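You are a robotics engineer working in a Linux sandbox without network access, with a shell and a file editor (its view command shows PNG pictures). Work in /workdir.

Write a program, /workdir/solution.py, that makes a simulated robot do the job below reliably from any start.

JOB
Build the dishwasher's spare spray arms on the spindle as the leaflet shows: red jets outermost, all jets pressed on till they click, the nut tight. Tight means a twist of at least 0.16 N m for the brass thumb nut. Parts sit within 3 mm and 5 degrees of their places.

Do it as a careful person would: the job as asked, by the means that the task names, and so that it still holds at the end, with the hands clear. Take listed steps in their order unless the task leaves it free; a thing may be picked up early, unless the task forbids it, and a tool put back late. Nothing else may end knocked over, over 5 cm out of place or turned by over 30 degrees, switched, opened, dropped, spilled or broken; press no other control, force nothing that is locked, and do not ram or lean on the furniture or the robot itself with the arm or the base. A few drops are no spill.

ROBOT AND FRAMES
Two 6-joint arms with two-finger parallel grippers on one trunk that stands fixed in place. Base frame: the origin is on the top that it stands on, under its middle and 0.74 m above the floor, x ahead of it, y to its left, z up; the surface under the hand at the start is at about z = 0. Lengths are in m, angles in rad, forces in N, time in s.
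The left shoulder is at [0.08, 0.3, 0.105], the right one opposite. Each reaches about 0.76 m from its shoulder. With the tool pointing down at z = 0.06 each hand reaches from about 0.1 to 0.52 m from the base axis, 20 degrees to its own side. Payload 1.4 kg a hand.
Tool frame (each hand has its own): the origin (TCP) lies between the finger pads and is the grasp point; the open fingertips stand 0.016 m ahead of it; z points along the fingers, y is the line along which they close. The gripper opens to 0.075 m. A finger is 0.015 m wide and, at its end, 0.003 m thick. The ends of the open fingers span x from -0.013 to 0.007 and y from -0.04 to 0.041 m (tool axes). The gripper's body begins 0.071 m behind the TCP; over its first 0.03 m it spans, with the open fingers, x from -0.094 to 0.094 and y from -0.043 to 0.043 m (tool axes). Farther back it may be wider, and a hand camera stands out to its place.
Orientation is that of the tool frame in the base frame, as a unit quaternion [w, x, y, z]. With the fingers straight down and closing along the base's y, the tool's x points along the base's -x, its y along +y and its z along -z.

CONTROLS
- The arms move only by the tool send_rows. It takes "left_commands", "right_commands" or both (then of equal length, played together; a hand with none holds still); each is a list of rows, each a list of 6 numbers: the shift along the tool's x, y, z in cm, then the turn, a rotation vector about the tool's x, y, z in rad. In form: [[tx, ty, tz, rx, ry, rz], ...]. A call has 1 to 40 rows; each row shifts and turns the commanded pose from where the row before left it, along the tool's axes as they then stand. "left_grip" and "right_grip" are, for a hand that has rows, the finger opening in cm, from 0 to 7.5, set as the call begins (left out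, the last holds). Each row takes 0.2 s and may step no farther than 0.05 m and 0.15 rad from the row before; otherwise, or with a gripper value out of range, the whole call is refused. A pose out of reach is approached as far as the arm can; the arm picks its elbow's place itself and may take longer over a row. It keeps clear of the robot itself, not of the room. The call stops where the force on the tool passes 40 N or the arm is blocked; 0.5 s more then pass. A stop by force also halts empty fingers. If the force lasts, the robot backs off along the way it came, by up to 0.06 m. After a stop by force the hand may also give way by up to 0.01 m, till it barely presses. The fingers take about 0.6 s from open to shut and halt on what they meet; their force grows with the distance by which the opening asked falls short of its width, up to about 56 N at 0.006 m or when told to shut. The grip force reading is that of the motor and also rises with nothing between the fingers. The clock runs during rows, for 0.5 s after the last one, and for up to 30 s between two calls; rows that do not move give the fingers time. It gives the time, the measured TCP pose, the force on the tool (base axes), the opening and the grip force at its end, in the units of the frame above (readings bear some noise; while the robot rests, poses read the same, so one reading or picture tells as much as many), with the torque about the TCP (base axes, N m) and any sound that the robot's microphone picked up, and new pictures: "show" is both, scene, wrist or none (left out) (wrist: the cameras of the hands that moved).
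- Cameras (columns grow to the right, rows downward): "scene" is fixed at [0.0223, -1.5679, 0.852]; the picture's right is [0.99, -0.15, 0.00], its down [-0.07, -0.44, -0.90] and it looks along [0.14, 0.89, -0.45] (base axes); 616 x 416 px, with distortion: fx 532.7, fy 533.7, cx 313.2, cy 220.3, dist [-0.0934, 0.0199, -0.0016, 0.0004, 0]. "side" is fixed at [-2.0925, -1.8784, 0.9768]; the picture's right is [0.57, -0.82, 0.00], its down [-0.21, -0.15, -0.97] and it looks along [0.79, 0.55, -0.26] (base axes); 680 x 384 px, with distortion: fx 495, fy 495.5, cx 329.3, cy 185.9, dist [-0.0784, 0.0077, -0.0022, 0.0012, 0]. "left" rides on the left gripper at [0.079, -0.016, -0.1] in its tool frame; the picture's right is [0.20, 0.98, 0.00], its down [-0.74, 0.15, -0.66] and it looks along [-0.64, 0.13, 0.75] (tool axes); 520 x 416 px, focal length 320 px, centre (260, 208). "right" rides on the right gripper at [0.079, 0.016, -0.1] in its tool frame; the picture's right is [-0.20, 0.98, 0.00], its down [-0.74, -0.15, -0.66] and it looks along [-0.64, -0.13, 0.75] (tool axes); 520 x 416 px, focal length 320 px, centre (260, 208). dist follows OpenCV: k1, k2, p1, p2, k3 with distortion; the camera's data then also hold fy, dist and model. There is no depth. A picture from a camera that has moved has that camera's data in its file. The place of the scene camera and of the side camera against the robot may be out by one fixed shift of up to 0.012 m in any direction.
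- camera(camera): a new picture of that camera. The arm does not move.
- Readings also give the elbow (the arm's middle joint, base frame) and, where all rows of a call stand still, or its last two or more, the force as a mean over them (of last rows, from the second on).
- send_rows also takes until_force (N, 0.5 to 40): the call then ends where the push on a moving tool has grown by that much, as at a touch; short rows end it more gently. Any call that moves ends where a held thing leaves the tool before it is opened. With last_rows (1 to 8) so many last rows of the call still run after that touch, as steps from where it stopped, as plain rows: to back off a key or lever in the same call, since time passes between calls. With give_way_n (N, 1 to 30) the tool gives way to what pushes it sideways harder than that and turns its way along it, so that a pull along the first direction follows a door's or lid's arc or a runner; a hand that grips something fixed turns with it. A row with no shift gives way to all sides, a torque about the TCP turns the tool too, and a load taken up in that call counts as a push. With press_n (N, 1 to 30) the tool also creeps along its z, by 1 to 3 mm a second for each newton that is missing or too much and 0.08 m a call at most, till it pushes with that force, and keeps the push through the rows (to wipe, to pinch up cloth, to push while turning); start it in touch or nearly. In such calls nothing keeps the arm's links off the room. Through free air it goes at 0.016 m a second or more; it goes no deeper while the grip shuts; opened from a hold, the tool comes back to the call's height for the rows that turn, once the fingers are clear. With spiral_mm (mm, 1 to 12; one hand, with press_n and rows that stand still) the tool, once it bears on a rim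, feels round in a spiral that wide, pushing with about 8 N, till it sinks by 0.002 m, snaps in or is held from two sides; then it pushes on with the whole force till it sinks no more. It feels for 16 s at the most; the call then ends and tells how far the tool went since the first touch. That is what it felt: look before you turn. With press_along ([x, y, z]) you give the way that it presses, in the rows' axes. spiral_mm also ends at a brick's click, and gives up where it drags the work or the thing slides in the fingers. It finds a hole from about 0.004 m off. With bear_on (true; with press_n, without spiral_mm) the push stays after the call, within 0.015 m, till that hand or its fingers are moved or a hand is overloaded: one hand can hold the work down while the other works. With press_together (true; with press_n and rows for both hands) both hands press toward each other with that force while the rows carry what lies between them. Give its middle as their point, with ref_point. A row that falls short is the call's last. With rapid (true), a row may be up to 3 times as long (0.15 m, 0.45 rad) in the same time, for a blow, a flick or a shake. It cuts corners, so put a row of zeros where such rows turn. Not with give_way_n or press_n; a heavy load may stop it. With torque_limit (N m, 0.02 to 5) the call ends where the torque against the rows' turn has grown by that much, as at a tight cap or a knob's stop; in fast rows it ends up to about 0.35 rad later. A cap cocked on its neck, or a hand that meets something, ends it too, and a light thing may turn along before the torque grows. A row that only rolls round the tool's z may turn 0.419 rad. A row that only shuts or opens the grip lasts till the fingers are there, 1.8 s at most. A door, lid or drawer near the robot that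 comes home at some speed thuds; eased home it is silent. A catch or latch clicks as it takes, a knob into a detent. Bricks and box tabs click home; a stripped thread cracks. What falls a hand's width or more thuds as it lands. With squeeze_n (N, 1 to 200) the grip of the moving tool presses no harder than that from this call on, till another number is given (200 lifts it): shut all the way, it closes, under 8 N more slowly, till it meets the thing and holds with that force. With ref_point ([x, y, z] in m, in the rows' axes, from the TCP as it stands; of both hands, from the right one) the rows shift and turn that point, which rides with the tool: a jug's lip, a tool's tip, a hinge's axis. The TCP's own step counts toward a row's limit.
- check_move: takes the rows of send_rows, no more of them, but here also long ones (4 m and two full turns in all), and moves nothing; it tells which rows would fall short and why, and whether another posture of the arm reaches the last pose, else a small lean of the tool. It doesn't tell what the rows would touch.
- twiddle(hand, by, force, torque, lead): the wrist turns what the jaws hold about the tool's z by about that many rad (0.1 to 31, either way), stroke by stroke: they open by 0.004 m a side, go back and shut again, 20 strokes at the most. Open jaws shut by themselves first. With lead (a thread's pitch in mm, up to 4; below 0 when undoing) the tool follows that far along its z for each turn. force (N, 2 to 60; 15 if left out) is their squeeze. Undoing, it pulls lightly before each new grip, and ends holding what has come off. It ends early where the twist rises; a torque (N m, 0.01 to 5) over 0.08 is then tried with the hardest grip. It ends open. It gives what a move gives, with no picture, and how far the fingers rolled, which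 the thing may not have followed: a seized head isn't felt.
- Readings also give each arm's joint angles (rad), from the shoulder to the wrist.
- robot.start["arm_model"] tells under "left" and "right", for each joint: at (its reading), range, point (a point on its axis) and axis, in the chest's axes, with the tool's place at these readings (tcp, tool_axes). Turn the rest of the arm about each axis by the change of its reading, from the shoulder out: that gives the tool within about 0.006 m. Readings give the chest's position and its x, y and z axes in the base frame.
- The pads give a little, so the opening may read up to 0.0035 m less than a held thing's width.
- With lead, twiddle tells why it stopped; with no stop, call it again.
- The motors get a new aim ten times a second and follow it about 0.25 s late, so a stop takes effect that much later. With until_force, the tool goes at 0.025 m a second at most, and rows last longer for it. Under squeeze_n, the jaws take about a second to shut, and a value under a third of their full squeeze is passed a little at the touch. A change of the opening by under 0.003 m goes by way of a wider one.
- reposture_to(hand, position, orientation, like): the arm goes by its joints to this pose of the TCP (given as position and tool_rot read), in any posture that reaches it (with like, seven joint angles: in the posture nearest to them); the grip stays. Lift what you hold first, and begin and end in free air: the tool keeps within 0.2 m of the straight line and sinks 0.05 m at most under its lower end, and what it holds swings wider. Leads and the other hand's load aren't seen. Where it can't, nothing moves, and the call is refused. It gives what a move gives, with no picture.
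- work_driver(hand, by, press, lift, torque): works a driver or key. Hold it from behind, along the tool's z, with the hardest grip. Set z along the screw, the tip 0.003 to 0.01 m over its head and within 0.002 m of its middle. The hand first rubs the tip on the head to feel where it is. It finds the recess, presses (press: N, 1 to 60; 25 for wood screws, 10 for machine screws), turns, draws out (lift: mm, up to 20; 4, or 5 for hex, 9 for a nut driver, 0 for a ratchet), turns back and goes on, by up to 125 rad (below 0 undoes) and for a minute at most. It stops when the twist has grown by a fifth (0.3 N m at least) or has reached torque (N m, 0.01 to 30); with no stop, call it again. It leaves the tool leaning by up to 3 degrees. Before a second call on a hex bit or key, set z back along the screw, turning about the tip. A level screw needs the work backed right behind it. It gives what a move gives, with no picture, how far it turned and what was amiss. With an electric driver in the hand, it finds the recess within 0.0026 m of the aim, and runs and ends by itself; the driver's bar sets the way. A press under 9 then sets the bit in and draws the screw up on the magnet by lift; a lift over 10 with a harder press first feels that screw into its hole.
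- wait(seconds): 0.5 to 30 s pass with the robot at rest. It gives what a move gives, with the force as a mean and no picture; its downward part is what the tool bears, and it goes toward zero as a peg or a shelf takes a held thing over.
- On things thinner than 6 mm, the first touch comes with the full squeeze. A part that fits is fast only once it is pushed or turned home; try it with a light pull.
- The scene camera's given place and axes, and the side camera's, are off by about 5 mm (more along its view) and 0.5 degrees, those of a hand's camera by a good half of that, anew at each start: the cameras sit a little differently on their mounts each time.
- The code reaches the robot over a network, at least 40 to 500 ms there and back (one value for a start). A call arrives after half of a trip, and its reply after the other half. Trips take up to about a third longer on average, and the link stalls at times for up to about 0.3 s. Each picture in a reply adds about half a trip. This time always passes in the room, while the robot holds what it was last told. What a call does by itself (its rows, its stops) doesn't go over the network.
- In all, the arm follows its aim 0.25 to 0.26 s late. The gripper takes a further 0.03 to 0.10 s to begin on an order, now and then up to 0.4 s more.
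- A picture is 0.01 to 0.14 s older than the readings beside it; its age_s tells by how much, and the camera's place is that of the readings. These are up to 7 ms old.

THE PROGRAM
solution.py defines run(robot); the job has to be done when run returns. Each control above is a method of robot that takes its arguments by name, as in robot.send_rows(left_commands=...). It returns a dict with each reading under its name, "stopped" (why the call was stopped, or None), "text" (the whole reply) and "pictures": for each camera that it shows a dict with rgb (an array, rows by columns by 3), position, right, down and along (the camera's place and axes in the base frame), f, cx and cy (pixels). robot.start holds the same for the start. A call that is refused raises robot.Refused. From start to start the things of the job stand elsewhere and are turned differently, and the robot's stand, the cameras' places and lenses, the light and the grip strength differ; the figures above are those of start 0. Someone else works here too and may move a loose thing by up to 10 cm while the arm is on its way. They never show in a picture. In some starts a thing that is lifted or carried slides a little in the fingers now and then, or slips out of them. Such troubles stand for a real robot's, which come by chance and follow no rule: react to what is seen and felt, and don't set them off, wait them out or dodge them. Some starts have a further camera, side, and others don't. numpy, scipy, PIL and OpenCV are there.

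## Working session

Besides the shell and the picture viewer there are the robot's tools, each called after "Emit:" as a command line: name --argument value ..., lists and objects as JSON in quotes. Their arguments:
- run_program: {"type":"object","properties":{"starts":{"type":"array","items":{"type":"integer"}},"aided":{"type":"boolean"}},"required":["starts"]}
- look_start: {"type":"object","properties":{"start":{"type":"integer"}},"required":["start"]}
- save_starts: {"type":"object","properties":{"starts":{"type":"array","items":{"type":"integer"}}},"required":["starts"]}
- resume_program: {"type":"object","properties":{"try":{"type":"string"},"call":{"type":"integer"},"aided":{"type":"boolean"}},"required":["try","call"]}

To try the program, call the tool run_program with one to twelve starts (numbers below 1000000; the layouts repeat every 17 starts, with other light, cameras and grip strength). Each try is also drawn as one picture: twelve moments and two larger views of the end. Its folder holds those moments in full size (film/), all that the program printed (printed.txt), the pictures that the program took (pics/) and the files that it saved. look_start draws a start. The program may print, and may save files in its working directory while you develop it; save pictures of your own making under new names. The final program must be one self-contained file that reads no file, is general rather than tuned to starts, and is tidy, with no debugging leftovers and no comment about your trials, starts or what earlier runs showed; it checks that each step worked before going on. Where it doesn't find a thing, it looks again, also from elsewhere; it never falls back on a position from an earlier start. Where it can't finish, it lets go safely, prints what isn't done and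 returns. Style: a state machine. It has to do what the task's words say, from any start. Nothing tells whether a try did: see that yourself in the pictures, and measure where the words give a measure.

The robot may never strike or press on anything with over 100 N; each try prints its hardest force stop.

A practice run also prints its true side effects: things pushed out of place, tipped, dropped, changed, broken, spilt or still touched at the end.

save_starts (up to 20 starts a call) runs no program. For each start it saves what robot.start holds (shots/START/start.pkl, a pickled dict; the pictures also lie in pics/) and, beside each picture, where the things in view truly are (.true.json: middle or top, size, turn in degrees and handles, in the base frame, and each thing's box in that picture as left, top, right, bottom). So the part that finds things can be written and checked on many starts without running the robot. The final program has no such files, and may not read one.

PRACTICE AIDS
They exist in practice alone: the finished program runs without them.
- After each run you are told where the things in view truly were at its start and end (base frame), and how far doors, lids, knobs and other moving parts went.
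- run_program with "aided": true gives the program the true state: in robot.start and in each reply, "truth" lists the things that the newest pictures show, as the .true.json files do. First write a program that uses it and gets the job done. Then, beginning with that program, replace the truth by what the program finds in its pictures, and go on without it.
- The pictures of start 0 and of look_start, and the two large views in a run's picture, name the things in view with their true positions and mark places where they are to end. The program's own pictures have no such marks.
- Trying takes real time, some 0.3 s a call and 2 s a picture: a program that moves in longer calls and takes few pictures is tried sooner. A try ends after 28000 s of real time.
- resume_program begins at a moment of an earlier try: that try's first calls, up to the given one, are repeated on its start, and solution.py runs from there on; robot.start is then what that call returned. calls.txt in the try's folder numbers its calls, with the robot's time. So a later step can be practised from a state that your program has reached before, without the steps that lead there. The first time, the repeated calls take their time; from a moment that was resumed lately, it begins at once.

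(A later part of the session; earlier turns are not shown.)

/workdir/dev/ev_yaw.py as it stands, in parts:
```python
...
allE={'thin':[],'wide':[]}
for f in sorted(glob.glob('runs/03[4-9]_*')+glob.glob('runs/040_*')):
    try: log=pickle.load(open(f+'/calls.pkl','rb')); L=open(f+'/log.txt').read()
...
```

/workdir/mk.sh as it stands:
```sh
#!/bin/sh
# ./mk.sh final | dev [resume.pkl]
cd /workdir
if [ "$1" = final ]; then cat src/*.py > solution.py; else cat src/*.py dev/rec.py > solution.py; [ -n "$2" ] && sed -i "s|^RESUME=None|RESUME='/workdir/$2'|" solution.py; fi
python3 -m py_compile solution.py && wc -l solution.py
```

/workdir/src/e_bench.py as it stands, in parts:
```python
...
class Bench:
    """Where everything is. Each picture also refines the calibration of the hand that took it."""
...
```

```bash
cd /workdir; for s in 128 133; do echo == $s; n=$(grep -n "didn't click" runs/042_start$s/log.txt | head -1 | cut -d: -f1); sed -n "$((n-20)),$((n+22))p" runs/042_start$s/log.txt | cut -c1-230; done; python3 dev/ev_yaw.py > /dev/null; sed -i "s|glob.glob('runs/03\[4-9\]_\*')+glob.glob('runs/040_\*')|glob.glob(sys.argv[1]+'*')|" dev/ev_yaw.py; python3 dev/ev_yaw.py runs/042; grep -c "^   turn" runs/042_*/log.txt
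```

```text
== 128
      #489 HEARD snap STOP None
#489 t=1349 cpu=123 LEAVE_JET
      look #494 spindle [(array([-3.4,  1.1]), 0.68)] arms [('thin', 0.9, [(-179.0, 0)]), ('wide', 89.1, [(-91.0, 0)])] new []
#494 t=1357 cpu=124 CHOOSE
   plan yellow rinse jet right cost 1.3 tilt 0.60 open 28 at [ 367.6 -237.4   18. ] yaw 60 -> [451.6 -59.2  92. ] 
#494 t=1357 cpu=125 FETCH
      settle #497 z 65 miss [-0.7 -0.8  0.8] sag [-2.  3. -2. -5. -5. -1.]
      look #498 spindle [] arms [] new []
    true-believed [-0.5  0.2  0.4] tilt 0 yaw 134.0
#498 t=1369 cpu=126 GRASP
      settle #499 z 37 miss [ 1.1  0.  -0.5] sag [-3. -2.  3. -7. -8. -3.]
      settle #500 z 25 miss [-0.4 -0.1  0.9] sag [-3.  1.  1. -7. -8. -4.]
      held #502 shift [-0.7  0.6 -0.5] foot [ 6.8  0.6 21.6] w 12.5 true-believed [ 0.3  0.1 -0.7] tilt 4 yaw 138.0
#502 t=1381 cpu=126 CARRY
      settle #506 z 138 miss [-1.4 -1.6 -1.5] sag [  2.  -0.   1. -10.   3.   4.]
      look #507 spindle [(array([-1.4,  0.7]), 0.65)] arms [('thin', 1.5, [(-179.0, 0)])] new []
      held #507 shift [-0.  -0.5 -0.1] foot [ 6.8  0.1 21.5] w 12.5 true-believed [-0.7  0.1 -0.1] tilt 4 yaw 78.0
      goal shift [ 0.2 -0.1  0.3] true-goal [-0.7 -0.3 -0.3]
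#507 t=1394 cpu=126 PRESS
      settle #509 z 125 miss [-0.9  0.3 -0.5] sag [ 2.  3. -5. -9.  7.  2.]
!!! the yellow rinse jet didn't click
#532 t=1462 cpu=127 CARRY
      settle #537 z 138 miss [ 0.3 -0.5 -2.6] sag [ 1. -9. -1. -7. -1. -3.]
      look #538 spindle [(array([-1.6,  0.4]), 0.62)] arms [] new []
      held #538 shift [ 0.  -0.2 -0. ] foot [ 6.8 -0.1 21.5] w 12.1 true-believed [-0.5  0.3  0.1] tilt 2 yaw 77.0
!!! the nipple isn't where it was
#538 t=1474 cpu=128 FIND_SPOT
#538 t=1474 cpu=128 CARRY
      settle #542 z 65 miss [ 0.2 -1.7 -0.3] sag [ 2. -3. -2. -5.  0.  2.]
      look #543 spindle [] arms [] new []
      held #543 shift [ 0. -0.  0.] foot [ 6.8 -0.1 21.5] w 12.1 true-believed [-1.   0.6 -1.1] tilt 2 yaw 107.0
#543 t=1484 cpu=129 PUT_DOWN
      settle #544 z 25 miss [-0.1  0.2  1.1] sag [ 2.  0. -4. -4.  1.  2.]
      look #547 spindle [] arms [] new [('yellow rinse jet', array([240.4,  21.8,  18. ]))]
#547 t=1496 cpu=129 CHOOSE
      look #551 spindle [] arms [('thin', -9.9, [(170.0, 0)]), ('wide', 89.1, [(-91.0, 0)])] new []
   turn thin rinse arm 9.9
#551 t=1503 cpu=131 TURN_ARM
      settle #554 z 131 miss [-0.8 -0.2 -0.6] sag [ 1. -0. -2. -3.  3. -3.]
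      look #555 spindle [(array([-3.9,  1.8]), 0.69)] arms [('thin', -9.8, [(170.0, 0)]), ('wide', 88.9, [(-91.0, 0)])] new []
      settle #556 z 101 miss [ 0.   1.  -0.2] sag [-1. -3.  1. -3.  2. -3.]
      settle #560 z 101 miss [-1.   0.3 -0.5] sag [-5. -5. -5. -4. -5. -3.]
      look #564 spindle [(array([-3.5,  1.1]), 0.71)] arms [('thin', 0.1, [(-180.0, 0)]), ('wide', 89.0, [(-91.0, 0)])] new []
== 133
      #457 HEARD snap STOP None
#457 t=1428 cpu=121 LEAVE_JET
      look #462 spindle [] arms [('thin', 1.1, [(-180.0, 0)])] new []
#462 t=1438 cpu=121 CHOOSE
   plan yellow rinse jet right cost 2.2 tilt 0.72 open 28 at [ 547.7 -295.4   15.1] yaw 68 -> [501.4 -57.9  92. ] 
#462 t=1438 cpu=121 FETCH
      settle #466 z 61 miss [ 0.  -0.8  0.1] sag [  2.   2.  -1.  -3. -10.  -2.]
      look #467 spindle [] arms [] new []
    true-believed [-0.4  0.3  0.3] tilt 0 yaw 107.0
#467 t=1454 cpu=122 GRASP
      settle #468 z 33 miss [ 0.4  0.7 -0.2] sag [ 2.  2. -2. -1. -8.  1.]
      settle #472 z 21 miss [-0.8 -1.2 -0.3] sag [ 0. -1.  0. -4.  2.  2.]
      held #474 shift [-0.5 -0.4 -0.5] foot [ 6.8 -0.4 20.6] w 12.2 true-believed [-0.3  1.2  0.1] tilt 1 yaw 108.0
#474 t=1480 cpu=122 CARRY
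      settle #479 z 136 miss [ 1.1 -2.2 -4.8] sag [  3. -16.   2.  -9.   4.   2.]
      look #480 spindle [] arms [('thin', 0.4, [(-180.0, 0)])] new []
      held #480 shift [0.2 0.5 0.3] foot [ 7.   0.1 20.8] w 12.2 true-believed [-2.7  1.4 -0.3] tilt 0 yaw 56.0
      goal shift [ 0.2 -1.7  0.4] true-goal [-0.6  0.9 -0.4]
#480 t=1499 cpu=123 PRESS
      settle #482 z 124 miss [-0.5  0.7  0.2] sag [ -4. -14.  -5.  -6.  -2.  -4.]
!!! the yellow rinse jet didn't click
#505 t=1576 cpu=123 CARRY
      settle #509 z 136 miss [-1.1 -0.9  2. ] sag [-1. -4. -1. -9.  1. -2.]
      look #510 spindle [] arms [('thin', -4.8, [(175.0, 0)])] new []
      held #510 shift [-0.  -0.4 -0.1] foot [ 6.9 -0.3 20.7] w 12.2 true-believed [-2.   0.6 -0. ] tilt 1 yaw 42.0
      goal shift [ 0.2 -0.3  0.5] true-goal [-0.6 -0.2 -0.5]
#510 t=1586 cpu=124 CARRY
      settle #515 z 136 miss [ 1.5  1.  -1.4] sag [ -1. -13.  -4.  -1.  -1.  -2.]
      look #516 spindle [] arms [('thin', -5.4, [(175.0, 0)])] new []
      held #516 shift [-0.2  0.4 -0.1] foot [ 6.7  0.1 20.6] w 12.2 true-believed [-2.4  1.2 -0.2] tilt 0 yaw 42.0
      goal shift [ 0.3 -0.2  0.7] true-goal [-0.5  1.  -0.7]
#516 t=1601 cpu=125 PRESS
      settle #519 z 124 miss [-0.5 -0.5  2.1] sag [-3.  2. -8.  1. -2.  1.]
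      #523 HEARD snap STOP None
#523 t=1626 cpu=125 LEAVE_JET
      look #528 spindle [] arms [('thin', -4.5, [(176.0, 0)])] new []
#528 t=1635 cpu=126 CHOOSE
   turn thin rinse arm 4.5
#528 t=1635 cpu=127 TURN_ARM
      settle #531 z 131 miss [ 0.6 -0.8 -1.8] sag [-0. -3. -3. -1. -2.  2.]
      look #532 spindle [(array([-3.1,  0.5]), 0.77)] arms [('thin', -4.2, [(176.0, 0)]), ('wide', 89.7, [(90.0, 0)])] new []
      settle #533 z 101 miss [-0.9 -0.  -1.4] sag [-2. -6. -4. -2. -5. -2.]
      settle #536 z 101 miss [ 0.2  0.6 -0.6] sag [-5. -7. -6.  4. -4. -5.]
042_start125 | thin n 10 bias  0.36 sd 0.60 last err  0.20 true  0.50 | wide n 19 bias  0.09 sd 0.37 last err  0.00 true  0.00
042_start126 | thin n 12 bias  0.22 sd 0.44 last err  0.10 true  0.00 | wide n 27 bias -0.15 sd 0.53 last err  0.27 true  0.13
042_start127 | thin n  9 bias  0.40 sd 0.43 last err  0.20 true  0.00 | wide n 27 bias  0.04 sd 0.33 last err  0.30 true -0.50
042_start128 | thin n 18 bias  0.21 sd 0.59 last err  0.10 true -0.50 | wide n 37 bias  0.14 sd 0.63 last err  0.05 true  0.35
042_start129 | thin n  9 bias -0.00 sd 0.22 last err  0.30 true -0.50 | wide n 23 bias -0.04 sd 0.35 last err  0.15 true -0.35
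042_start130
042_start131 | thin n  8 bias  0.09 sd 0.43 last err -0.40 true  0.30 | wide n 17 bias  0.29 sd 0.49 last err -0.05 true -0.45
042_start132 | thin n  7 bias  0.02 sd 0.20 last err -0.20 true -0.50 | wide n 20 bias -0.18 sd 0.34 last err -0.27 true -0.13
042_start133 | thin n  9 bias -0.14 sd 0.42 last err -0.30 true -0.50 | wide n 21 bias -0.18 sd 0.28 last err -0.30 true  0.00
042_start134 | thin n  3 bias -0.13 sd 0.09 last err  0.00 true  0.00 | wide n 12 bias -0.06 sd 0.32 last err  0.05 true -0.45
042_start135 | thin n  9 bias -0.23 sd 0.71 last err  0.00 true  0.50 | wide n 27 bias  0.11 sd 0.46 last err  0.30 true  0.00
042_start136 | thin n  8 bias  0.10 sd 0.30 last err  0.10 true -0.30 | wide n 23 bias -0.05 sd 0.30 last err -0.05 true -0.55
thin rms [0.21 0.44 0.21 0.39] max [0.4  0.71 0.4  0.5 ]
wide rms [0.14 0.41 0.2  0.34] max [0.29 0.63 0.3  0.55]
runs/042_start125/log.txt:0
runs/042_start126/log.txt:1
runs/042_start127/log.txt:1
runs/042_start128/log.txt:1
runs/042_start129/log.txt:0
runs/042_start130/log.txt:0
runs/042_start131/log.txt:1
runs/042_start132/log.txt:1
runs/042_start133/log.txt:1
runs/042_start134/log.txt:0
runs/042_start135/log.txt:0
runs/042_start136/log.txt:1
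```

```bash
cd /workdir; ./mk.sh dev
```

```text
2468 solution.py
```

Emit:
run_program --starts '[130,137,138,139,140,141,142,143,144,145,146,147]' --aided true

```text
start 130: the program ran to its end; ended at 1808 s after 595 calls; force stops 0; side effects: none; picture: runs/043_start130/film.png
truly, at the start (base frame, m): slide ring middle [0.448, -0.124, 0.008], turned 106.0 degrees; wide wash arm middle [0.185, -0.117, 0.016], turned -163.0 degrees; spacer bush middle [0.344, -0.315, 0.011], turned 48.0 degrees; thin rinse arm middle [0.185, -0.482, 0.012], turned 62.0 degrees; brass thumb nut middle [0.495, -0.526, 0.011], turned -77.0 degrees; wash jet middle [0.391, -0.157, 0.011], turned 94.0 degrees; wash jet middle [0.387, 0.088, 0.01], turned 71.0 degrees; wash jet middle [0.456, -0.285, 0.011], turned 154.0 degrees; wash jet middle [0.431, 0.071, 0.011], turned -165.0 degrees; drive jet middle [0.472, -0.186, 0.011], turned 29.0 degrees; rinse jet middle [0.265, -0.313, 0.011], turned 177.0 degrees; rinse jet middle [0.306, -0.566, 0.011], turned -9.0 degrees; rinse jet middle [0.379, -0.445, 0.011], turned 68.0 degrees; rinse jet middle [0.395, -0.368, 0.011], turned -52.0 degrees; top rail middle [0.369, 0.295, 0.009], turned 0.0 degrees; top rail middle [0.369, 0.243, 0.009], turned 0.0 degrees
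truly, at the end (base frame, m): wide wash arm middle [0.389, -0.26, 0.051], turned 90.0 degrees; spacer bush middle [0.389, -0.26, 0.072], turned 22.0 degrees; thin rinse arm middle [0.389, -0.26, 0.09], turned 180.0 degrees; brass thumb nut middle [0.389, -0.26, 0.107], turned -17.0 degrees; wash jet middle [0.389, -0.315, 0.064], turned -96.0 degrees; wash jet middle [0.389, -0.205, 0.064], turned -69.0 degrees; wash jet middle [0.388, -0.353, 0.064], turned 101.0 degrees; drive jet middle [0.388, -0.391, 0.064], turned -71.0 degrees; drive jet middle [0.39, -0.129, 0.064], turned -97.0 degrees; rinse jet middle [0.277, -0.26, 0.101], turned -133.0 degrees; rinse jet middle [0.327, -0.26, 0.101], turned 36.0 degrees; rinse jet middle [0.501, -0.26, 0.101], turned 78.0 degrees; rinse jet middle [0.451, -0.26, 0.101], turned -64.0 degrees; shot glass rack middle [0.369, 0.47, 0.033], turned -90.0 degrees; long divider middle [0.369, 0.645, 0.03], turned 0.0 degrees; top rail middle [0.369, 0.295, 0.009], turned 0.0 degrees
stopped: stopped in row 10 (right hand): the held thing left the tool; the commanded pose is now the measured one
the wide wash arm has slipped from the fingers
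done
clock 1807.8 cpu 129 calls 595

start 137: the program ran to its end; ended at 1640 s after 595 calls; force stops 0; side effects: none; picture: runs/043_start137/film.png
truly, at the start (base frame, m): slide ring middle [0.35, -0.193, 0.008], turned 31.0 degrees; wide wash arm middle [0.197, -0.044, 0.016], turned 119.0 degrees; spacer bush middle [0.502, -0.186, 0.011], turned -18.0 degrees; thin rinse arm middle [0.181, -0.409, 0.012], turned -102.0 degrees; brass thumb nut middle [0.361, -0.512, 0.011], turned -32.0 degrees; wash jet middle [0.329, 0.062, 0.011], turned -154.0 degrees; wash jet middle [0.32, -0.247, 0.011], turned 25.0 degrees; wash jet middle [0.403, -0.12, 0.011], turned 174.0 degrees; drive jet middle [0.388, -0.031, 0.011], turned 39.0 degrees; drive jet middle [0.512, -0.024, 0.011], turned 38.0 degrees; rinse jet middle [0.279, -0.361, 0.011], turned 45.0 degrees; rinse jet middle [0.405, -0.388, 0.011], turned -57.0 degrees; rinse jet middle [0.489, -0.278, 0.011], turned 124.0 degrees; rinse jet middle [0.259, -0.593, 0.011], turned -22.0 degrees; top rail middle [0.369, 0.295, 0.009], turned 0.0 degrees; top rail middle [0.369, 0.243, 0.009], turned 0.0 degrees
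truly, at the end (base frame, m): slide ring middle [0.389, -0.26, 0.034], turned -53.0 degrees; wide wash arm middle [0.389, -0.26, 0.051], turned 90.0 degrees; spacer bush middle [0.389, -0.26, 0.072], turned -70.0 degrees; thin rinse arm middle [0.389, -0.26, 0.09], turned 1.0 degrees; brass thumb nut middle [0.389, -0.26, 0.107], turned 51.0 degrees; wash jet middle [0.39, -0.167, 0.064], turned 108.0 degrees; wash jet middle [0.389, -0.315, 0.064], turned 32.0 degrees; wash jet middle [0.388, -0.353, 0.064], turned 138.0 degrees; drive jet middle [0.388, -0.391, 0.064], turned -109.0 degrees; drive jet middle [0.39, -0.129, 0.064], turned 98.0 degrees; rinse jet middle [0.451, -0.259, 0.101], turned 75.0 degrees; rinse jet middle [0.501, -0.259, 0.101], turned -74.0 degrees; rinse jet middle [0.277, -0.261, 0.101], turned 63.0 degrees; rinse jet middle [0.327, -0.261, 0.101], turned 32.0 degrees; shot glass rack middle [0.369, 0.47, 0.033], turned -90.0 degrees; top rail middle [0.369, 0.295, 0.009], turned 0.0 degrees
done
clock 1640.4 cpu 131 calls 595

start 138: the program ran to its end; ended at 1874 s after 631 calls; force stops 0; side effects: none; picture: runs/043_start138/film.png
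truly, at the start (base frame, m): slide ring middle [0.374, 0.252, 0.008], turned -118.0 degrees; wide wash arm middle [0.445, 0.428, 0.016], turned 173.0 degrees; spacer bush middle [0.433, -0.227, 0.011], turned -17.0 degrees; thin rinse arm middle [0.201, -0.09, 0.012], turned 96.0 degrees; brass thumb nut middle [0.327, -0.233, 0.011], turned 11.0 degrees; wash jet middle [0.401, 0.196, 0.011], turned -42.0 degrees; drive jet middle [0.44, 0.152, 0.011], turned 49.0 degrees; rinse jet middle [0.463, -0.269, 0.008], turned 4.0 degrees; rinse jet middle [0.512, 0.105, 0.011], turned 124.0 degrees; rack tag middle [0.474, 0.503, 0.02], turned -90.0 degrees; rubber bumper middle [0.369, -0.525, 0.016], turned -90.0 degrees; rack tag middle [0.474, 0.545, 0.02], turned -90.0 degrees; spray face middle [0.269, -0.52, 0.008], turned -90.0 degrees; spray arm set leaflet middle [0.636, 0.09, 0.133], turned -90.0 degrees; top rail middle [0.369, 0.593, 0.009], turned 0.0 degrees; face gasket middle [0.179, -0.525, 0.014], turned -90.0 degrees
truly, at the end (base frame, m): slide ring middle [0.389, 0.09, 0.034], turned -117.0 degrees; wide wash arm middle [0.389, 0.091, 0.051], turned 90.0 degrees; spacer bush middle [0.389, 0.09, 0.072], turned 58.0 degrees; thin rinse arm middle [0.389, 0.09, 0.09], turned 179.0 degrees; brass thumb nut middle [0.389, 0.09, 0.107], turned 93.0 degrees; wash jet middle [0.389, 0.146, 0.064], turned -73.0 degrees; wash jet middle [0.389, 0.036, 0.064], turned 35.0 degrees; wash jet middle [0.389, -0.002, 0.064], turned 117.0 degrees; drive jet middle [0.388, -0.04, 0.064], turned 168.0 degrees; rinse jet middle [0.327, 0.091, 0.101], turned -144.0 degrees; rinse jet middle [0.277, 0.091, 0.101], turned 27.0 degrees; rinse jet middle [0.501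, 0.089, 0.101], turned 143.0 degrees; rinse jet middle [0.451, 0.089, 0.101], turned 168.0 degrees; face gasket middle [0.179, -0.525, 0.014], turned -90.0 degrees; spray face middle [0.269, -0.52, 0.008], turned -90.0 degrees; rubber bumper middle [0.369, -0.525, 0.016], turned -90.0 degrees
done
clock 1873.5 cpu 156 calls 631

start 139: the program ran to its end; ended at 1880 s after 600 calls; force stops 0; side effects: none; picture: runs/043_start139/film.png
truly, at the start (base frame, m): slide ring middle [0.439, 0.276, 0.008], turned -148.0 degrees; wide wash arm middle [0.248, 0.124, 0.016], turned 97.0 degrees; spacer bush middle [0.368, -0.24, 0.011], turned -87.0 degrees; thin rinse arm middle [0.408, -0.423, 0.01], turned 3.0 degrees; brass thumb nut middle [0.3, -0.169, 0.011], turned 55.0 degrees; wash jet middle [0.369, 0.266, 0.011], turned 86.0 degrees; wash jet middle [0.113, -0.061, 0.008], turned -30.0 degrees; wash jet middle [0.348, -0.181, 0.011], turned -9.0 degrees; drive jet middle [0.468, 0.207, 0.011], turned 15.0 degrees; rack tag middle [0.424, 0.353, 0.02], turned -90.0 degrees; push pin middle [0.359, 0.385, 0.024], turned -90.0 degrees; rack tag middle [0.424, 0.395, 0.02], turned -90.0 degrees; top rail middle [0.319, 0.443, 0.009], turned 0.0 degrees; top rail middle [0.319, 0.495, 0.009], turned 0.0 degrees; spray arm set leaflet middle [0.586, -0.06, 0.133], turned -90.0 degrees; shot glass rack middle [0.319, 0.67, 0.033], turned -90.0 degrees
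truly, at the end (base frame, m): slide ring middle [0.339, -0.06, 0.034], turned 160.0 degrees; wide wash arm middle [0.339, -0.06, 0.051], turned 90.0 degrees; spacer bush middle [0.339, -0.06, 0.072], turned 19.0 degrees; thin rinse arm middle [0.339, -0.06, 0.09], turned -1.0 degrees; brass thumb nut middle [0.339, -0.06, 0.107], turned 130.0 degrees; wash jet middle [0.338, 0.033, 0.064], turned -4.0 degrees; wash jet middle [0.339, -0.005, 0.064], turned 104.0 degrees; drive jet middle [0.338, 0.071, 0.064], turned -84.0 degrees; rinse jet middle [0.277, -0.059, 0.101], turned -147.0 degrees; rinse jet middle [0.451, -0.061, 0.101], turned 69.0 degrees; top rail middle [0.319, 0.443, 0.009], turned 0.0 degrees; top rail middle [0.319, 0.495, 0.009], turned 0.0 degrees; spray face middle [0.219, -0.67, 0.008], turned -90.0 degrees; face gasket middle [0.129, -0.675, 0.014], turned -90.0 degrees; rack tag middle [0.424, 0.395, 0.02], turned -90.0 degrees; shot glass rack middle [0.319, 0.67, 0.033], turned -90.0 degrees
the spacer bush isn't where it was
stopped: stopped in row 20 (right hand): the held thing left the tool; the commanded pose is now the measured one
done
clock 1880.1 cpu 141 calls 600

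start 140: the program ran to its end; ended at 2103 s after 717 calls; force stops 0; side effects: none; picture: runs/043_start140/film.png
truly, at the start (base frame, m): slide ring middle [0.331, 0.377, 0.008], turned -8.0 degrees; wide wash arm middle [0.257, 0.211, 0.016], turned -89.0 degrees; spacer bush middle [0.281, -0.046, 0.011], turned -75.0 degrees; thin rinse arm middle [0.209, -0.202, 0.013], turned -179.0 degrees; brass thumb nut middle [0.424, -0.134, 0.011], turned -92.0 degrees; wash jet middle [0.376, 0.096, 0.011], turned 116.0 degrees; wash jet middle [0.346, -0.011, 0.011], turned -49.0 degrees; wash jet middle [0.304, 0.03, 0.011], turned 176.0 degrees; wash jet middle [0.415, 0.367, 0.011], turned 32.0 degrees; drive jet middle [0.417, 0.229, 0.011], turned -61.0 degrees; drive jet middle [0.448, -0.061, 0.011], turned 9.0 degrees; rinse jet middle [0.336, -0.26, 0.011], turned 174.0 degrees; rinse jet middle [0.364, 0.146, 0.011], turned 63.0 degrees; rinse jet middle [0.38, -0.075, 0.011], turned 167.0 degrees; rack tag middle [0.474, 0.453, 0.02], turned -90.0 degrees; push pin middle [0.409, 0.485, 0.024], turned -90.0 degrees
truly, at the end (base frame, m): slide ring middle [0.389, 0.04, 0.034], turned -143.0 degrees; wide wash arm middle [0.389, 0.04, 0.051], turned -90.0 degrees; spacer bush middle [0.389, 0.04, 0.072], turned -119.0 degrees; thin rinse arm middle [0.389, 0.04, 0.09], turned 0.0 degrees; brass thumb nut middle [0.389, 0.04, 0.107], turned -130.0 degrees; wash jet middle [0.389, -0.053, 0.064], turned 146.0 degrees; wash jet middle [0.389, 0.133, 0.064], turned 17.0 degrees; wash jet middle [0.389, -0.015, 0.064], turned -177.0 degrees; wash jet middle [0.389, 0.095, 0.064], turned -58.0 degrees; drive jet middle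 [0.389, 0.171, 0.064], turned -142.0 degrees; drive jet middle [0.389, -0.091, 0.064], turned 92.0 degrees; rinse jet middle [0.327, 0.04, 0.101], turned 84.0 degrees; rinse jet middle [0.277, 0.039, 0.101], turned -180.0 degrees; rinse jet middle [0.451, 0.041, 0.101], turned 130.0 degrees; rinse jet middle [0.501, 0.041, 0.101], turned -140.0 degrees; push pin middle [0.259, 0.485, 0.024], turned -90.0 degrees
the red drive jet isn't where it was
the thin rinse arm doesn't slide down
the thin rinse arm has shifted in the fingers
the thin rinse arm isn't where it was
done
clock 2102.4 cpu 162 calls 717

start 141: the program ran to its end; ended at 1688 s after 602 calls; force stops 0; side effects: none; picture: runs/043_start141/film.png
truly, at the start (base frame, m): slide ring middle [0.215, 0.15, 0.008], turned 71.0 degrees; wide wash arm middle [0.335, 0.284, 0.016], turned -176.0 degrees; spacer bush middle [0.489, -0.037, 0.011], turned 107.0 degrees; thin rinse arm middle [0.23, -0.111, 0.013], turned -101.0 degrees; brass thumb nut middle [0.302, -0.294, 0.011], turned 164.0 degrees; wash jet middle [0.342, 0.085, 0.011], turned -20.0 degrees; wash jet middle [0.462, -0.195, 0.011], turned 81.0 degrees; drive jet middle [0.299, 0.064, 0.011], turned 124.0 degrees; rinse jet middle [0.34, -0.034, 0.011], turned -139.0 degrees; rinse jet middle [0.349, -0.108, 0.011], turned 117.0 degrees; rinse jet middle [0.315, -0.178, 0.011], turned -33.0 degrees; rinse jet middle [0.317, -0.426, 0.008], turned 29.0 degrees; push pin middle [0.409, 0.385, 0.024], turned -90.0 degrees; push pin middle [0.359, 0.385, 0.024], turned -90.0 degrees; rack tag middle [0.474, 0.353, 0.02], turned -90.0 degrees; push pin middle [0.309, 0.385, 0.024], turned -90.0 degrees
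truly, at the end (base frame, m): slide ring middle [0.389, -0.06, 0.034], turned 33.0 degrees; wide wash arm middle [0.389, -0.06, 0.051], turned 91.0 degrees; spacer bush middle [0.389, -0.06, 0.072], turned 62.0 degrees; thin rinse arm middle [0.389, -0.06, 0.09], turned -179.0 degrees; brass thumb nut middle [0.389, -0.06, 0.107], turned -106.0 degrees; wash jet middle [0.388, -0.005, 0.064], turned -103.0 degrees; wash jet middle [0.391, -0.153, 0.064], turned 170.0 degrees; wash jet middle [0.387, 0.033, 0.064], turned -15.0 degrees; wash jet middle [0.39, -0.115, 0.064], turned 33.0 degrees; drive jet middle [0.387, 0.071, 0.064], turned -138.0 degrees; drive jet middle [0.391, -0.191, 0.064], turned 119.0 degrees; rinse jet middle [0.327, -0.061, 0.101], turned 131.0 degrees; rinse jet middle [0.451, -0.059, 0.101], turned 74.0 degrees; rinse jet middle [0.501, -0.058, 0.101], turned -39.0 degrees; rinse jet middle [0.277, -0.062, 0.101], turned 59.0 degrees; push pin middle [0.259, 0.385, 0.024], turned -90.0 degrees
done
clock 1688.3 cpu 133 calls 602

start 142: the program ran to its end; ended at 1339 s after 489 calls; force stops 0; side effects: none; picture: runs/043_start142/film.png
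truly, at the start (base frame, m): slide ring middle [0.326, 0.078, 0.008], turned -149.0 degrees; wide wash arm middle [0.256, -0.036, 0.016], turned 87.0 degrees; spacer bush middle [0.506, -0.249, 0.011], turned -103.0 degrees; thin rinse arm middle [0.17, -0.495, 0.012], turned -111.0 degrees; brass thumb nut middle [0.55, -0.564, 0.008], turned 133.0 degrees; wash jet middle [0.097, -0.112, 0.008], turned -25.0 degrees; wash jet middle [0.157, -0.196, 0.008], turned -81.0 degrees; wash jet middle [0.291, -0.296, 0.011], turned 83.0 degrees; wash jet middle [0.54, 0.052, 0.008], turned 154.0 degrees; drive jet middle [0.429, -0.005, 0.011], turned -167.0 degrees; drive jet middle [0.455, -0.219, 0.011], turned 115.0 degrees; rinse jet middle [0.287, -0.382, 0.011], turned -40.0 degrees; rinse jet middle [0.428, -0.593, 0.011], turned 28.0 degrees; rinse jet middle [0.406, -0.505, 0.011], turned 45.0 degrees; rinse jet middle [0.202, -0.334, 0.008], turned -85.0 degrees; top rail middle [0.369, 0.295, 0.009], turned 0.0 degrees
truly, at the end (base frame, m): slide ring middle [0.389, -0.26, 0.034], turned 134.0 degrees; wide wash arm middle [0.389, -0.26, 0.051], turned 90.0 degrees; spacer bush middle [0.389, -0.26, 0.072], turned -35.0 degrees; thin rinse arm middle [0.389, -0.26, 0.09], turned 0.0 degrees; brass thumb nut middle [0.389, -0.26, 0.107], turned -145.0 degrees; wash jet middle [0.389, -0.205, 0.064], turned 18.0 degrees; wash jet middle [0.39, -0.315, 0.064], turned -165.0 degrees; wash jet middle [0.39, -0.353, 0.064], turned 74.0 degrees; wash jet middle [0.388, -0.167, 0.064], turned 106.0 degrees; drive jet middle [0.388, -0.129, 0.064], turned -114.0 degrees; drive jet middle [0.39, -0.391, 0.064], turned 17.0 degrees; rinse jet middle [0.451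, -0.26, 0.101], turned -42.0 degrees; rinse jet middle [0.501, -0.26, 0.101], turned 66.0 degrees; rinse jet middle [0.327, -0.26, 0.101], turned 75.0 degrees; rinse jet middle [0.277, -0.26, 0.101], turned -24.0 degrees; shot glass rack middle [0.369, 0.47, 0.033], turned -90.0 degrees
done
clock 1338.8 cpu 97 calls 489

start 143: the program ran to its end; ended at 1907 s after 671 calls; force stops 0; side effects: none; picture: runs/043_start143/film.png
truly, at the start (base frame, m): wide wash arm middle [0.272, 0.207, 0.016], turned -91.0 degrees; spacer bush middle [0.453, 0.038, 0.011], turned 87.0 degrees; thin rinse arm middle [0.179, -0.183, 0.01], turned 83.0 degrees; brass thumb nut middle [0.346, -0.183, 0.011], turned 103.0 degrees; wash jet middle [0.354, 0.397, 0.008], turned 36.0 degrees; wash jet middle [0.411, 0.385, 0.011], turned -75.0 degrees; wash jet middle [0.468, 0.223, 0.011], turned 13.0 degrees; wash jet middle [0.412, 0.317, 0.011], turned -11.0 degrees; drive jet middle [0.369, 0.191, 0.011], turned -172.0 degrees; drive jet middle [0.159, 0.206, 0.008], turned 126.0 degrees; rinse jet middle [0.417, -0.085, 0.011], turned -53.0 degrees; rinse jet middle [0.376, -0.015, 0.011], turned 54.0 degrees; rinse jet middle [0.494, -0.076, 0.011], turned 180.0 degrees; rinse jet middle [0.358, 0.097, 0.011], turned 117.0 degrees; rack tag middle [0.474, 0.453, 0.02], turned -90.0 degrees; push pin middle [0.409, 0.485, 0.024], turned -90.0 degrees
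truly, at the end (base frame, m): wide wash arm middle [0.389, 0.04, 0.051], turned -91.0 degrees; spacer bush middle [0.389, 0.04, 0.072], turned 27.0 degrees; thin rinse arm middle [0.389, 0.04, 0.09], turned -180.0 degrees; brass thumb nut middle [0.389, 0.04, 0.107], turned 163.0 degrees; wash jet middle [0.388, -0.053, 0.064], turned -142.0 degrees; wash jet middle [0.39, 0.133, 0.064], turned -171.0 degrees; wash jet middle [0.389, -0.015, 0.064], turned -74.0 degrees; wash jet middle [0.389, 0.095, 0.064], turned -103.0 degrees; drive jet middle [0.388, -0.091, 0.064], turned -149.0 degrees; drive jet middle [0.39, 0.171, 0.064], turned 27.0 degrees; rinse jet middle [0.327, 0.04, 0.101], turned 19.0 degrees; rinse jet middle [0.501, 0.041, 0.101], turned 134.0 degrees; rinse jet middle [0.277, 0.04, 0.101], turned 148.0 degrees; rinse jet middle [0.451, 0.041, 0.101], turned 175.0 degrees; face gasket middle [0.179, -0.575, 0.014], turned -90.0 degrees; spray face middle [0.269, -0.57, 0.008], turned -90.0 degrees
the blue wash jet isn't where it was
the red drive jet isn't where it was
stopped: stopped in row 20 (left hand): the held thing left the tool; the commanded pose is now the measured one
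done
clock 1906.8 cpu 156 calls 671

start 144: the program ran to its end; ended at 1890 s after 609 calls; force stops 0; side effects: none; picture: runs/043_start144/film.png
truly, at the start (base frame, m): slide ring middle [0.502, -0.012, 0.008], turned -77.0 degrees; wide wash arm middle [0.185, 0.0, 0.015], turned -66.0 degrees; spacer bush middle [0.359, -0.258, 0.011], turned -64.0 degrees; thin rinse arm middle [0.252, -0.365, 0.013], turned 91.0 degrees; brass thumb nut middle [0.401, -0.336, 0.011], turned -117.0 degrees; wash jet middle [0.454, -0.209, 0.011], turned 125.0 degrees; wash jet middle [0.434, -0.259, 0.011], turned 98.0 degrees; wash jet middle [0.468, -0.158, 0.011], turned 98.0 degrees; wash jet middle [0.301, -0.153, 0.011], turned -157.0 degrees; drive jet middle [0.501, 0.084, 0.011], turned 171.0 degrees; rinse jet middle [0.369, -0.401, 0.011], turned 105.0 degrees; rinse jet middle [0.207, -0.414, 0.009], turned 126.0 degrees; rinse jet middle [0.457, -0.044, 0.011], turned 67.0 degrees; rinse jet middle [0.354, -0.503, 0.011], turned 41.0 degrees; push pin middle [0.409, 0.285, 0.024], turned -90.0 degrees; push pin middle [0.359, 0.285, 0.024], turned -90.0 degrees
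truly, at the end (base frame, m): slide ring middle [0.389, -0.16, 0.034], turned -60.0 degrees; wide wash arm middle [0.389, -0.16, 0.051], turned -89.0 degrees; spacer bush middle [0.389, -0.16, 0.072], turned -27.0 degrees; thin rinse arm middle [0.389, -0.16, 0.09], turned -179.0 degrees; brass thumb nut middle [0.389, -0.16, 0.107], turned -147.0 degrees; wash jet middle [0.388, -0.105, 0.064], turned -143.0 degrees; wash jet middle [0.389, -0.253, 0.064], turned -170.0 degrees; wash jet middle [0.388, -0.067, 0.064], turned 151.0 degrees; wash jet middle [0.389, -0.215, 0.064], turned -140.0 degrees; drive jet middle [0.39, -0.291, 0.064], turned -132.0 degrees; drive jet middle [0.387, -0.029, 0.064], turned 123.0 degrees; rinse jet middle [0.277, -0.161, 0.101], turned 130.0 degrees; rinse jet middle [0.327, -0.161, 0.101], turned -162.0 degrees; rinse jet middle [0.451, -0.159, 0.101], turned 59.0 degrees; rinse jet middle [0.501, -0.159, 0.101], turned 78.0 degrees; push pin middle [0.259, 0.285, 0.024], turned -90.0 degrees
the red drive jet didn't click
done
clock 1889.9 cpu 126 calls 609

start 145: the program ran to its end; ended at 1772 s after 630 calls; force stops 0; side effects: none; picture: runs/043_start145/film.png
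truly, at the start (base frame, m): slide ring middle [0.454, 0.255, 0.008], turned 77.0 degrees; wide wash arm middle [0.14, 0.075, 0.013], turned -96.0 degrees; spacer bush middle [0.503, -0.366, 0.011], turned 35.0 degrees; thin rinse arm middle [0.508, -0.31, 0.013], turned -177.0 degrees; brass thumb nut middle [0.297, -0.047, 0.011], turned -104.0 degrees; wash jet middle [0.317, 0.088, 0.011], turned -45.0 degrees; wash jet middle [0.505, 0.083, 0.011], turned 117.0 degrees; wash jet middle [0.507, -0.084, 0.011], turned -112.0 degrees; drive jet middle [0.382, 0.014, 0.011], turned 24.0 degrees; drive jet middle [0.5, -0.126, 0.011], turned 40.0 degrees; rinse jet middle [0.367, -0.237, 0.011], turned 134.0 degrees; rinse jet middle [0.34, -0.171, 0.011], turned -174.0 degrees; rinse jet middle [0.231, -0.303, 0.011], turned 158.0 degrees; rinse jet middle [0.169, -0.264, 0.008], turned -123.0 degrees; push pin middle [0.409, 0.385, 0.024], turned -90.0 degrees; push pin middle [0.359, 0.385, 0.024], turned -90.0 degrees
truly, at the end (base frame, m): slide ring middle [0.389, -0.06, 0.034], turned 26.0 degrees; wide wash arm middle [0.389, -0.059, 0.051], turned -90.0 degrees; spacer bush middle [0.389, -0.06, 0.072], turned 133.0 degrees; thin rinse arm middle [0.389, -0.06, 0.09], turned 180.0 degrees; brass thumb nut middle [0.389, -0.06, 0.107], turned -66.0 degrees; wash jet middle [0.389, -0.152, 0.064], turned -45.0 degrees; wash jet middle [0.389, -0.004, 0.064], turned 81.0 degrees; wash jet middle [0.389, 0.034, 0.064], turned -165.0 degrees; drive jet middle [0.389, 0.072, 0.064], turned -12.0 degrees; drive jet middle [0.389, -0.19, 0.064], turned 48.0 degrees; rinse jet middle [0.501, -0.06, 0.101], turned 97.0 degrees; rinse jet middle [0.451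, -0.06, 0.101], turned -174.0 degrees; rinse jet middle [0.327, -0.059, 0.101], turned -158.0 degrees; rinse jet middle [0.277, -0.059, 0.101], turned -95.0 degrees; top rail middle [0.369, 0.443, 0.009], turned 0.0 degrees; top rail middle [0.369, 0.495, 0.009], turned 0.0 degrees
the yellow rinse jet didn't click
done
clock 1772.0 cpu 123 calls 630

start 146: the program ran to its end; ended at 1800 s after 660 calls; force stops 0; side effects: none; picture: runs/043_start146/film.png
truly, at the start (base frame, m): slide ring middle [0.388, 0.088, 0.008], turned 34.0 degrees; wide wash arm middle [0.185, 0.033, 0.015], turned 127.0 degrees; spacer bush middle [0.455, -0.157, 0.011], turned 171.0 degrees; thin rinse arm middle [0.253, -0.25, 0.013], turned -170.0 degrees; brass thumb nut middle [0.329, -0.502, 0.011], turned -18.0 degrees; wash jet middle [0.504, -0.253, 0.011], turned -161.0 degrees; wash jet middle [0.368, -0.044, 0.011], turned -120.0 degrees; drive jet middle [0.42, -0.231, 0.011], turned 155.0 degrees; drive jet middle [0.488, 0.163, 0.011], turned -93.0 degrees; rinse jet middle [0.331, -0.182, 0.011], turned 120.0 degrees; rinse jet middle [0.44, -0.301, 0.011], turned -178.0 degrees; rinse jet middle [0.273, -0.485, 0.011], turned 9.0 degrees; rinse jet middle [0.399, -0.492, 0.011], turned -155.0 degrees; push pin middle [0.409, 0.285, 0.024], turned -90.0 degrees; push pin middle [0.359, 0.285, 0.024], turned -90.0 degrees; rack tag middle [0.474, 0.295, 0.02], turned -90.0 degrees
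truly, at the end (base frame, m): slide ring middle [0.389, -0.16, 0.034], turned -3.0 degrees; wide wash arm middle [0.389, -0.16, 0.051], turned 90.0 degrees; spacer bush middle [0.389, -0.16, 0.072], turned -149.0 degrees; thin rinse arm middle [0.389, -0.16, 0.09], turned 180.0 degrees; brass thumb nut middle [0.389, -0.16, 0.107], turned 80.0 degrees; wash jet middle [0.389, -0.105, 0.064], turned -14.0 degrees; wash jet middle [0.388, -0.215, 0.064], turned -137.0 degrees; wash jet middle [0.389, -0.067, 0.064], turned -154.0 degrees; wash jet middle [0.388, -0.253, 0.064], turned -81.0 degrees; drive jet middle [0.388, -0.291, 0.064], turned -76.0 degrees; drive jet middle [0.389, -0.029, 0.064], turned -176.0 degrees; rinse jet middle [0.501, -0.16, 0.101], turned 103.0 degrees; rinse jet middle [0.451, -0.16, 0.101], turned 32.0 degrees; rinse jet middle [0.327, -0.16, 0.101], turned -148.0 degrees; top rail middle [0.369, 0.395, 0.009], turned 0.0 degrees; top rail middle [0.369, 0.343, 0.009], turned 0.0 degrees
the yellow rinse jet didn't click
done
clock 1800.4 cpu 139 calls 660

start 147: the program ran to its end; ended at 1779 s after 620 calls; force stops 0; side effects: none; picture: runs/043_start147/film.png
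truly, at the start (base frame, m): slide ring middle [0.448, -0.124, 0.008], turned 106.0 degrees; wide wash arm middle [0.185, -0.117, 0.016], turned -163.0 degrees; spacer bush middle [0.344, -0.315, 0.011], turned 48.0 degrees; thin rinse arm middle [0.185, -0.482, 0.012], turned 62.0 degrees; brass thumb nut middle [0.495, -0.526, 0.011], turned -77.0 degrees; wash jet middle [0.391, -0.157, 0.011], turned 94.0 degrees; wash jet middle [0.456, -0.285, 0.011], turned 154.0 degrees; drive jet middle [0.472, -0.186, 0.011], turned 29.0 degrees; rinse jet middle [0.379, -0.445, 0.011], turned 68.0 degrees; rinse jet middle [0.395, -0.368, 0.011], turned -52.0 degrees; top rail middle [0.369, 0.295, 0.009], turned 0.0 degrees; top rail middle [0.369, 0.243, 0.009], turned 0.0 degrees; push pin middle [0.409, 0.185, 0.024], turned -90.0 degrees; rack tag middle [0.474, 0.195, 0.02], turned -90.0 degrees; rack tag middle [0.474, 0.153, 0.02], turned -90.0 degrees; shot glass rack middle [0.369, 0.47, 0.033], turned -90.0 degrees
truly, at the end (base frame, m): slide ring middle [0.389, -0.26, 0.034], turned 97.0 degrees; wide wash arm middle [0.389, -0.26, 0.051], turned -90.0 degrees; spacer bush middle [0.389, -0.26, 0.072], turned 39.0 degrees; thin rinse arm middle [0.389, -0.26, 0.09], turned 179.0 degrees; brass thumb nut middle [0.389, -0.26, 0.107], turned -16.0 degrees; wash jet middle [0.389, -0.315, 0.064], turned -85.0 degrees; wash jet middle [0.389, -0.205, 0.064], turned -94.0 degrees; wash jet middle [0.389, -0.167, 0.064], turned -135.0 degrees; drive jet middle [0.389, -0.129, 0.064], turned -60.0 degrees; rinse jet middle [0.451, -0.261, 0.101], turned 36.0 degrees; rinse jet middle [0.327, -0.258, 0.101], turned -64.0 degrees; shot glass rack middle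 [0.369, 0.47, 0.033], turned -90.0 degrees; long divider middle [0.369, 0.645, 0.03], turned 0.0 degrees; top rail middle [0.369, 0.295, 0.009], turned 0.0 degrees; long divider middle [0.369, 0.681, 0.03], turned 0.0 degrees; top rail middle [0.369, 0.243, 0.009], turned 0.0 degrees
done
clock 1779.1 cpu 131 calls 620
```

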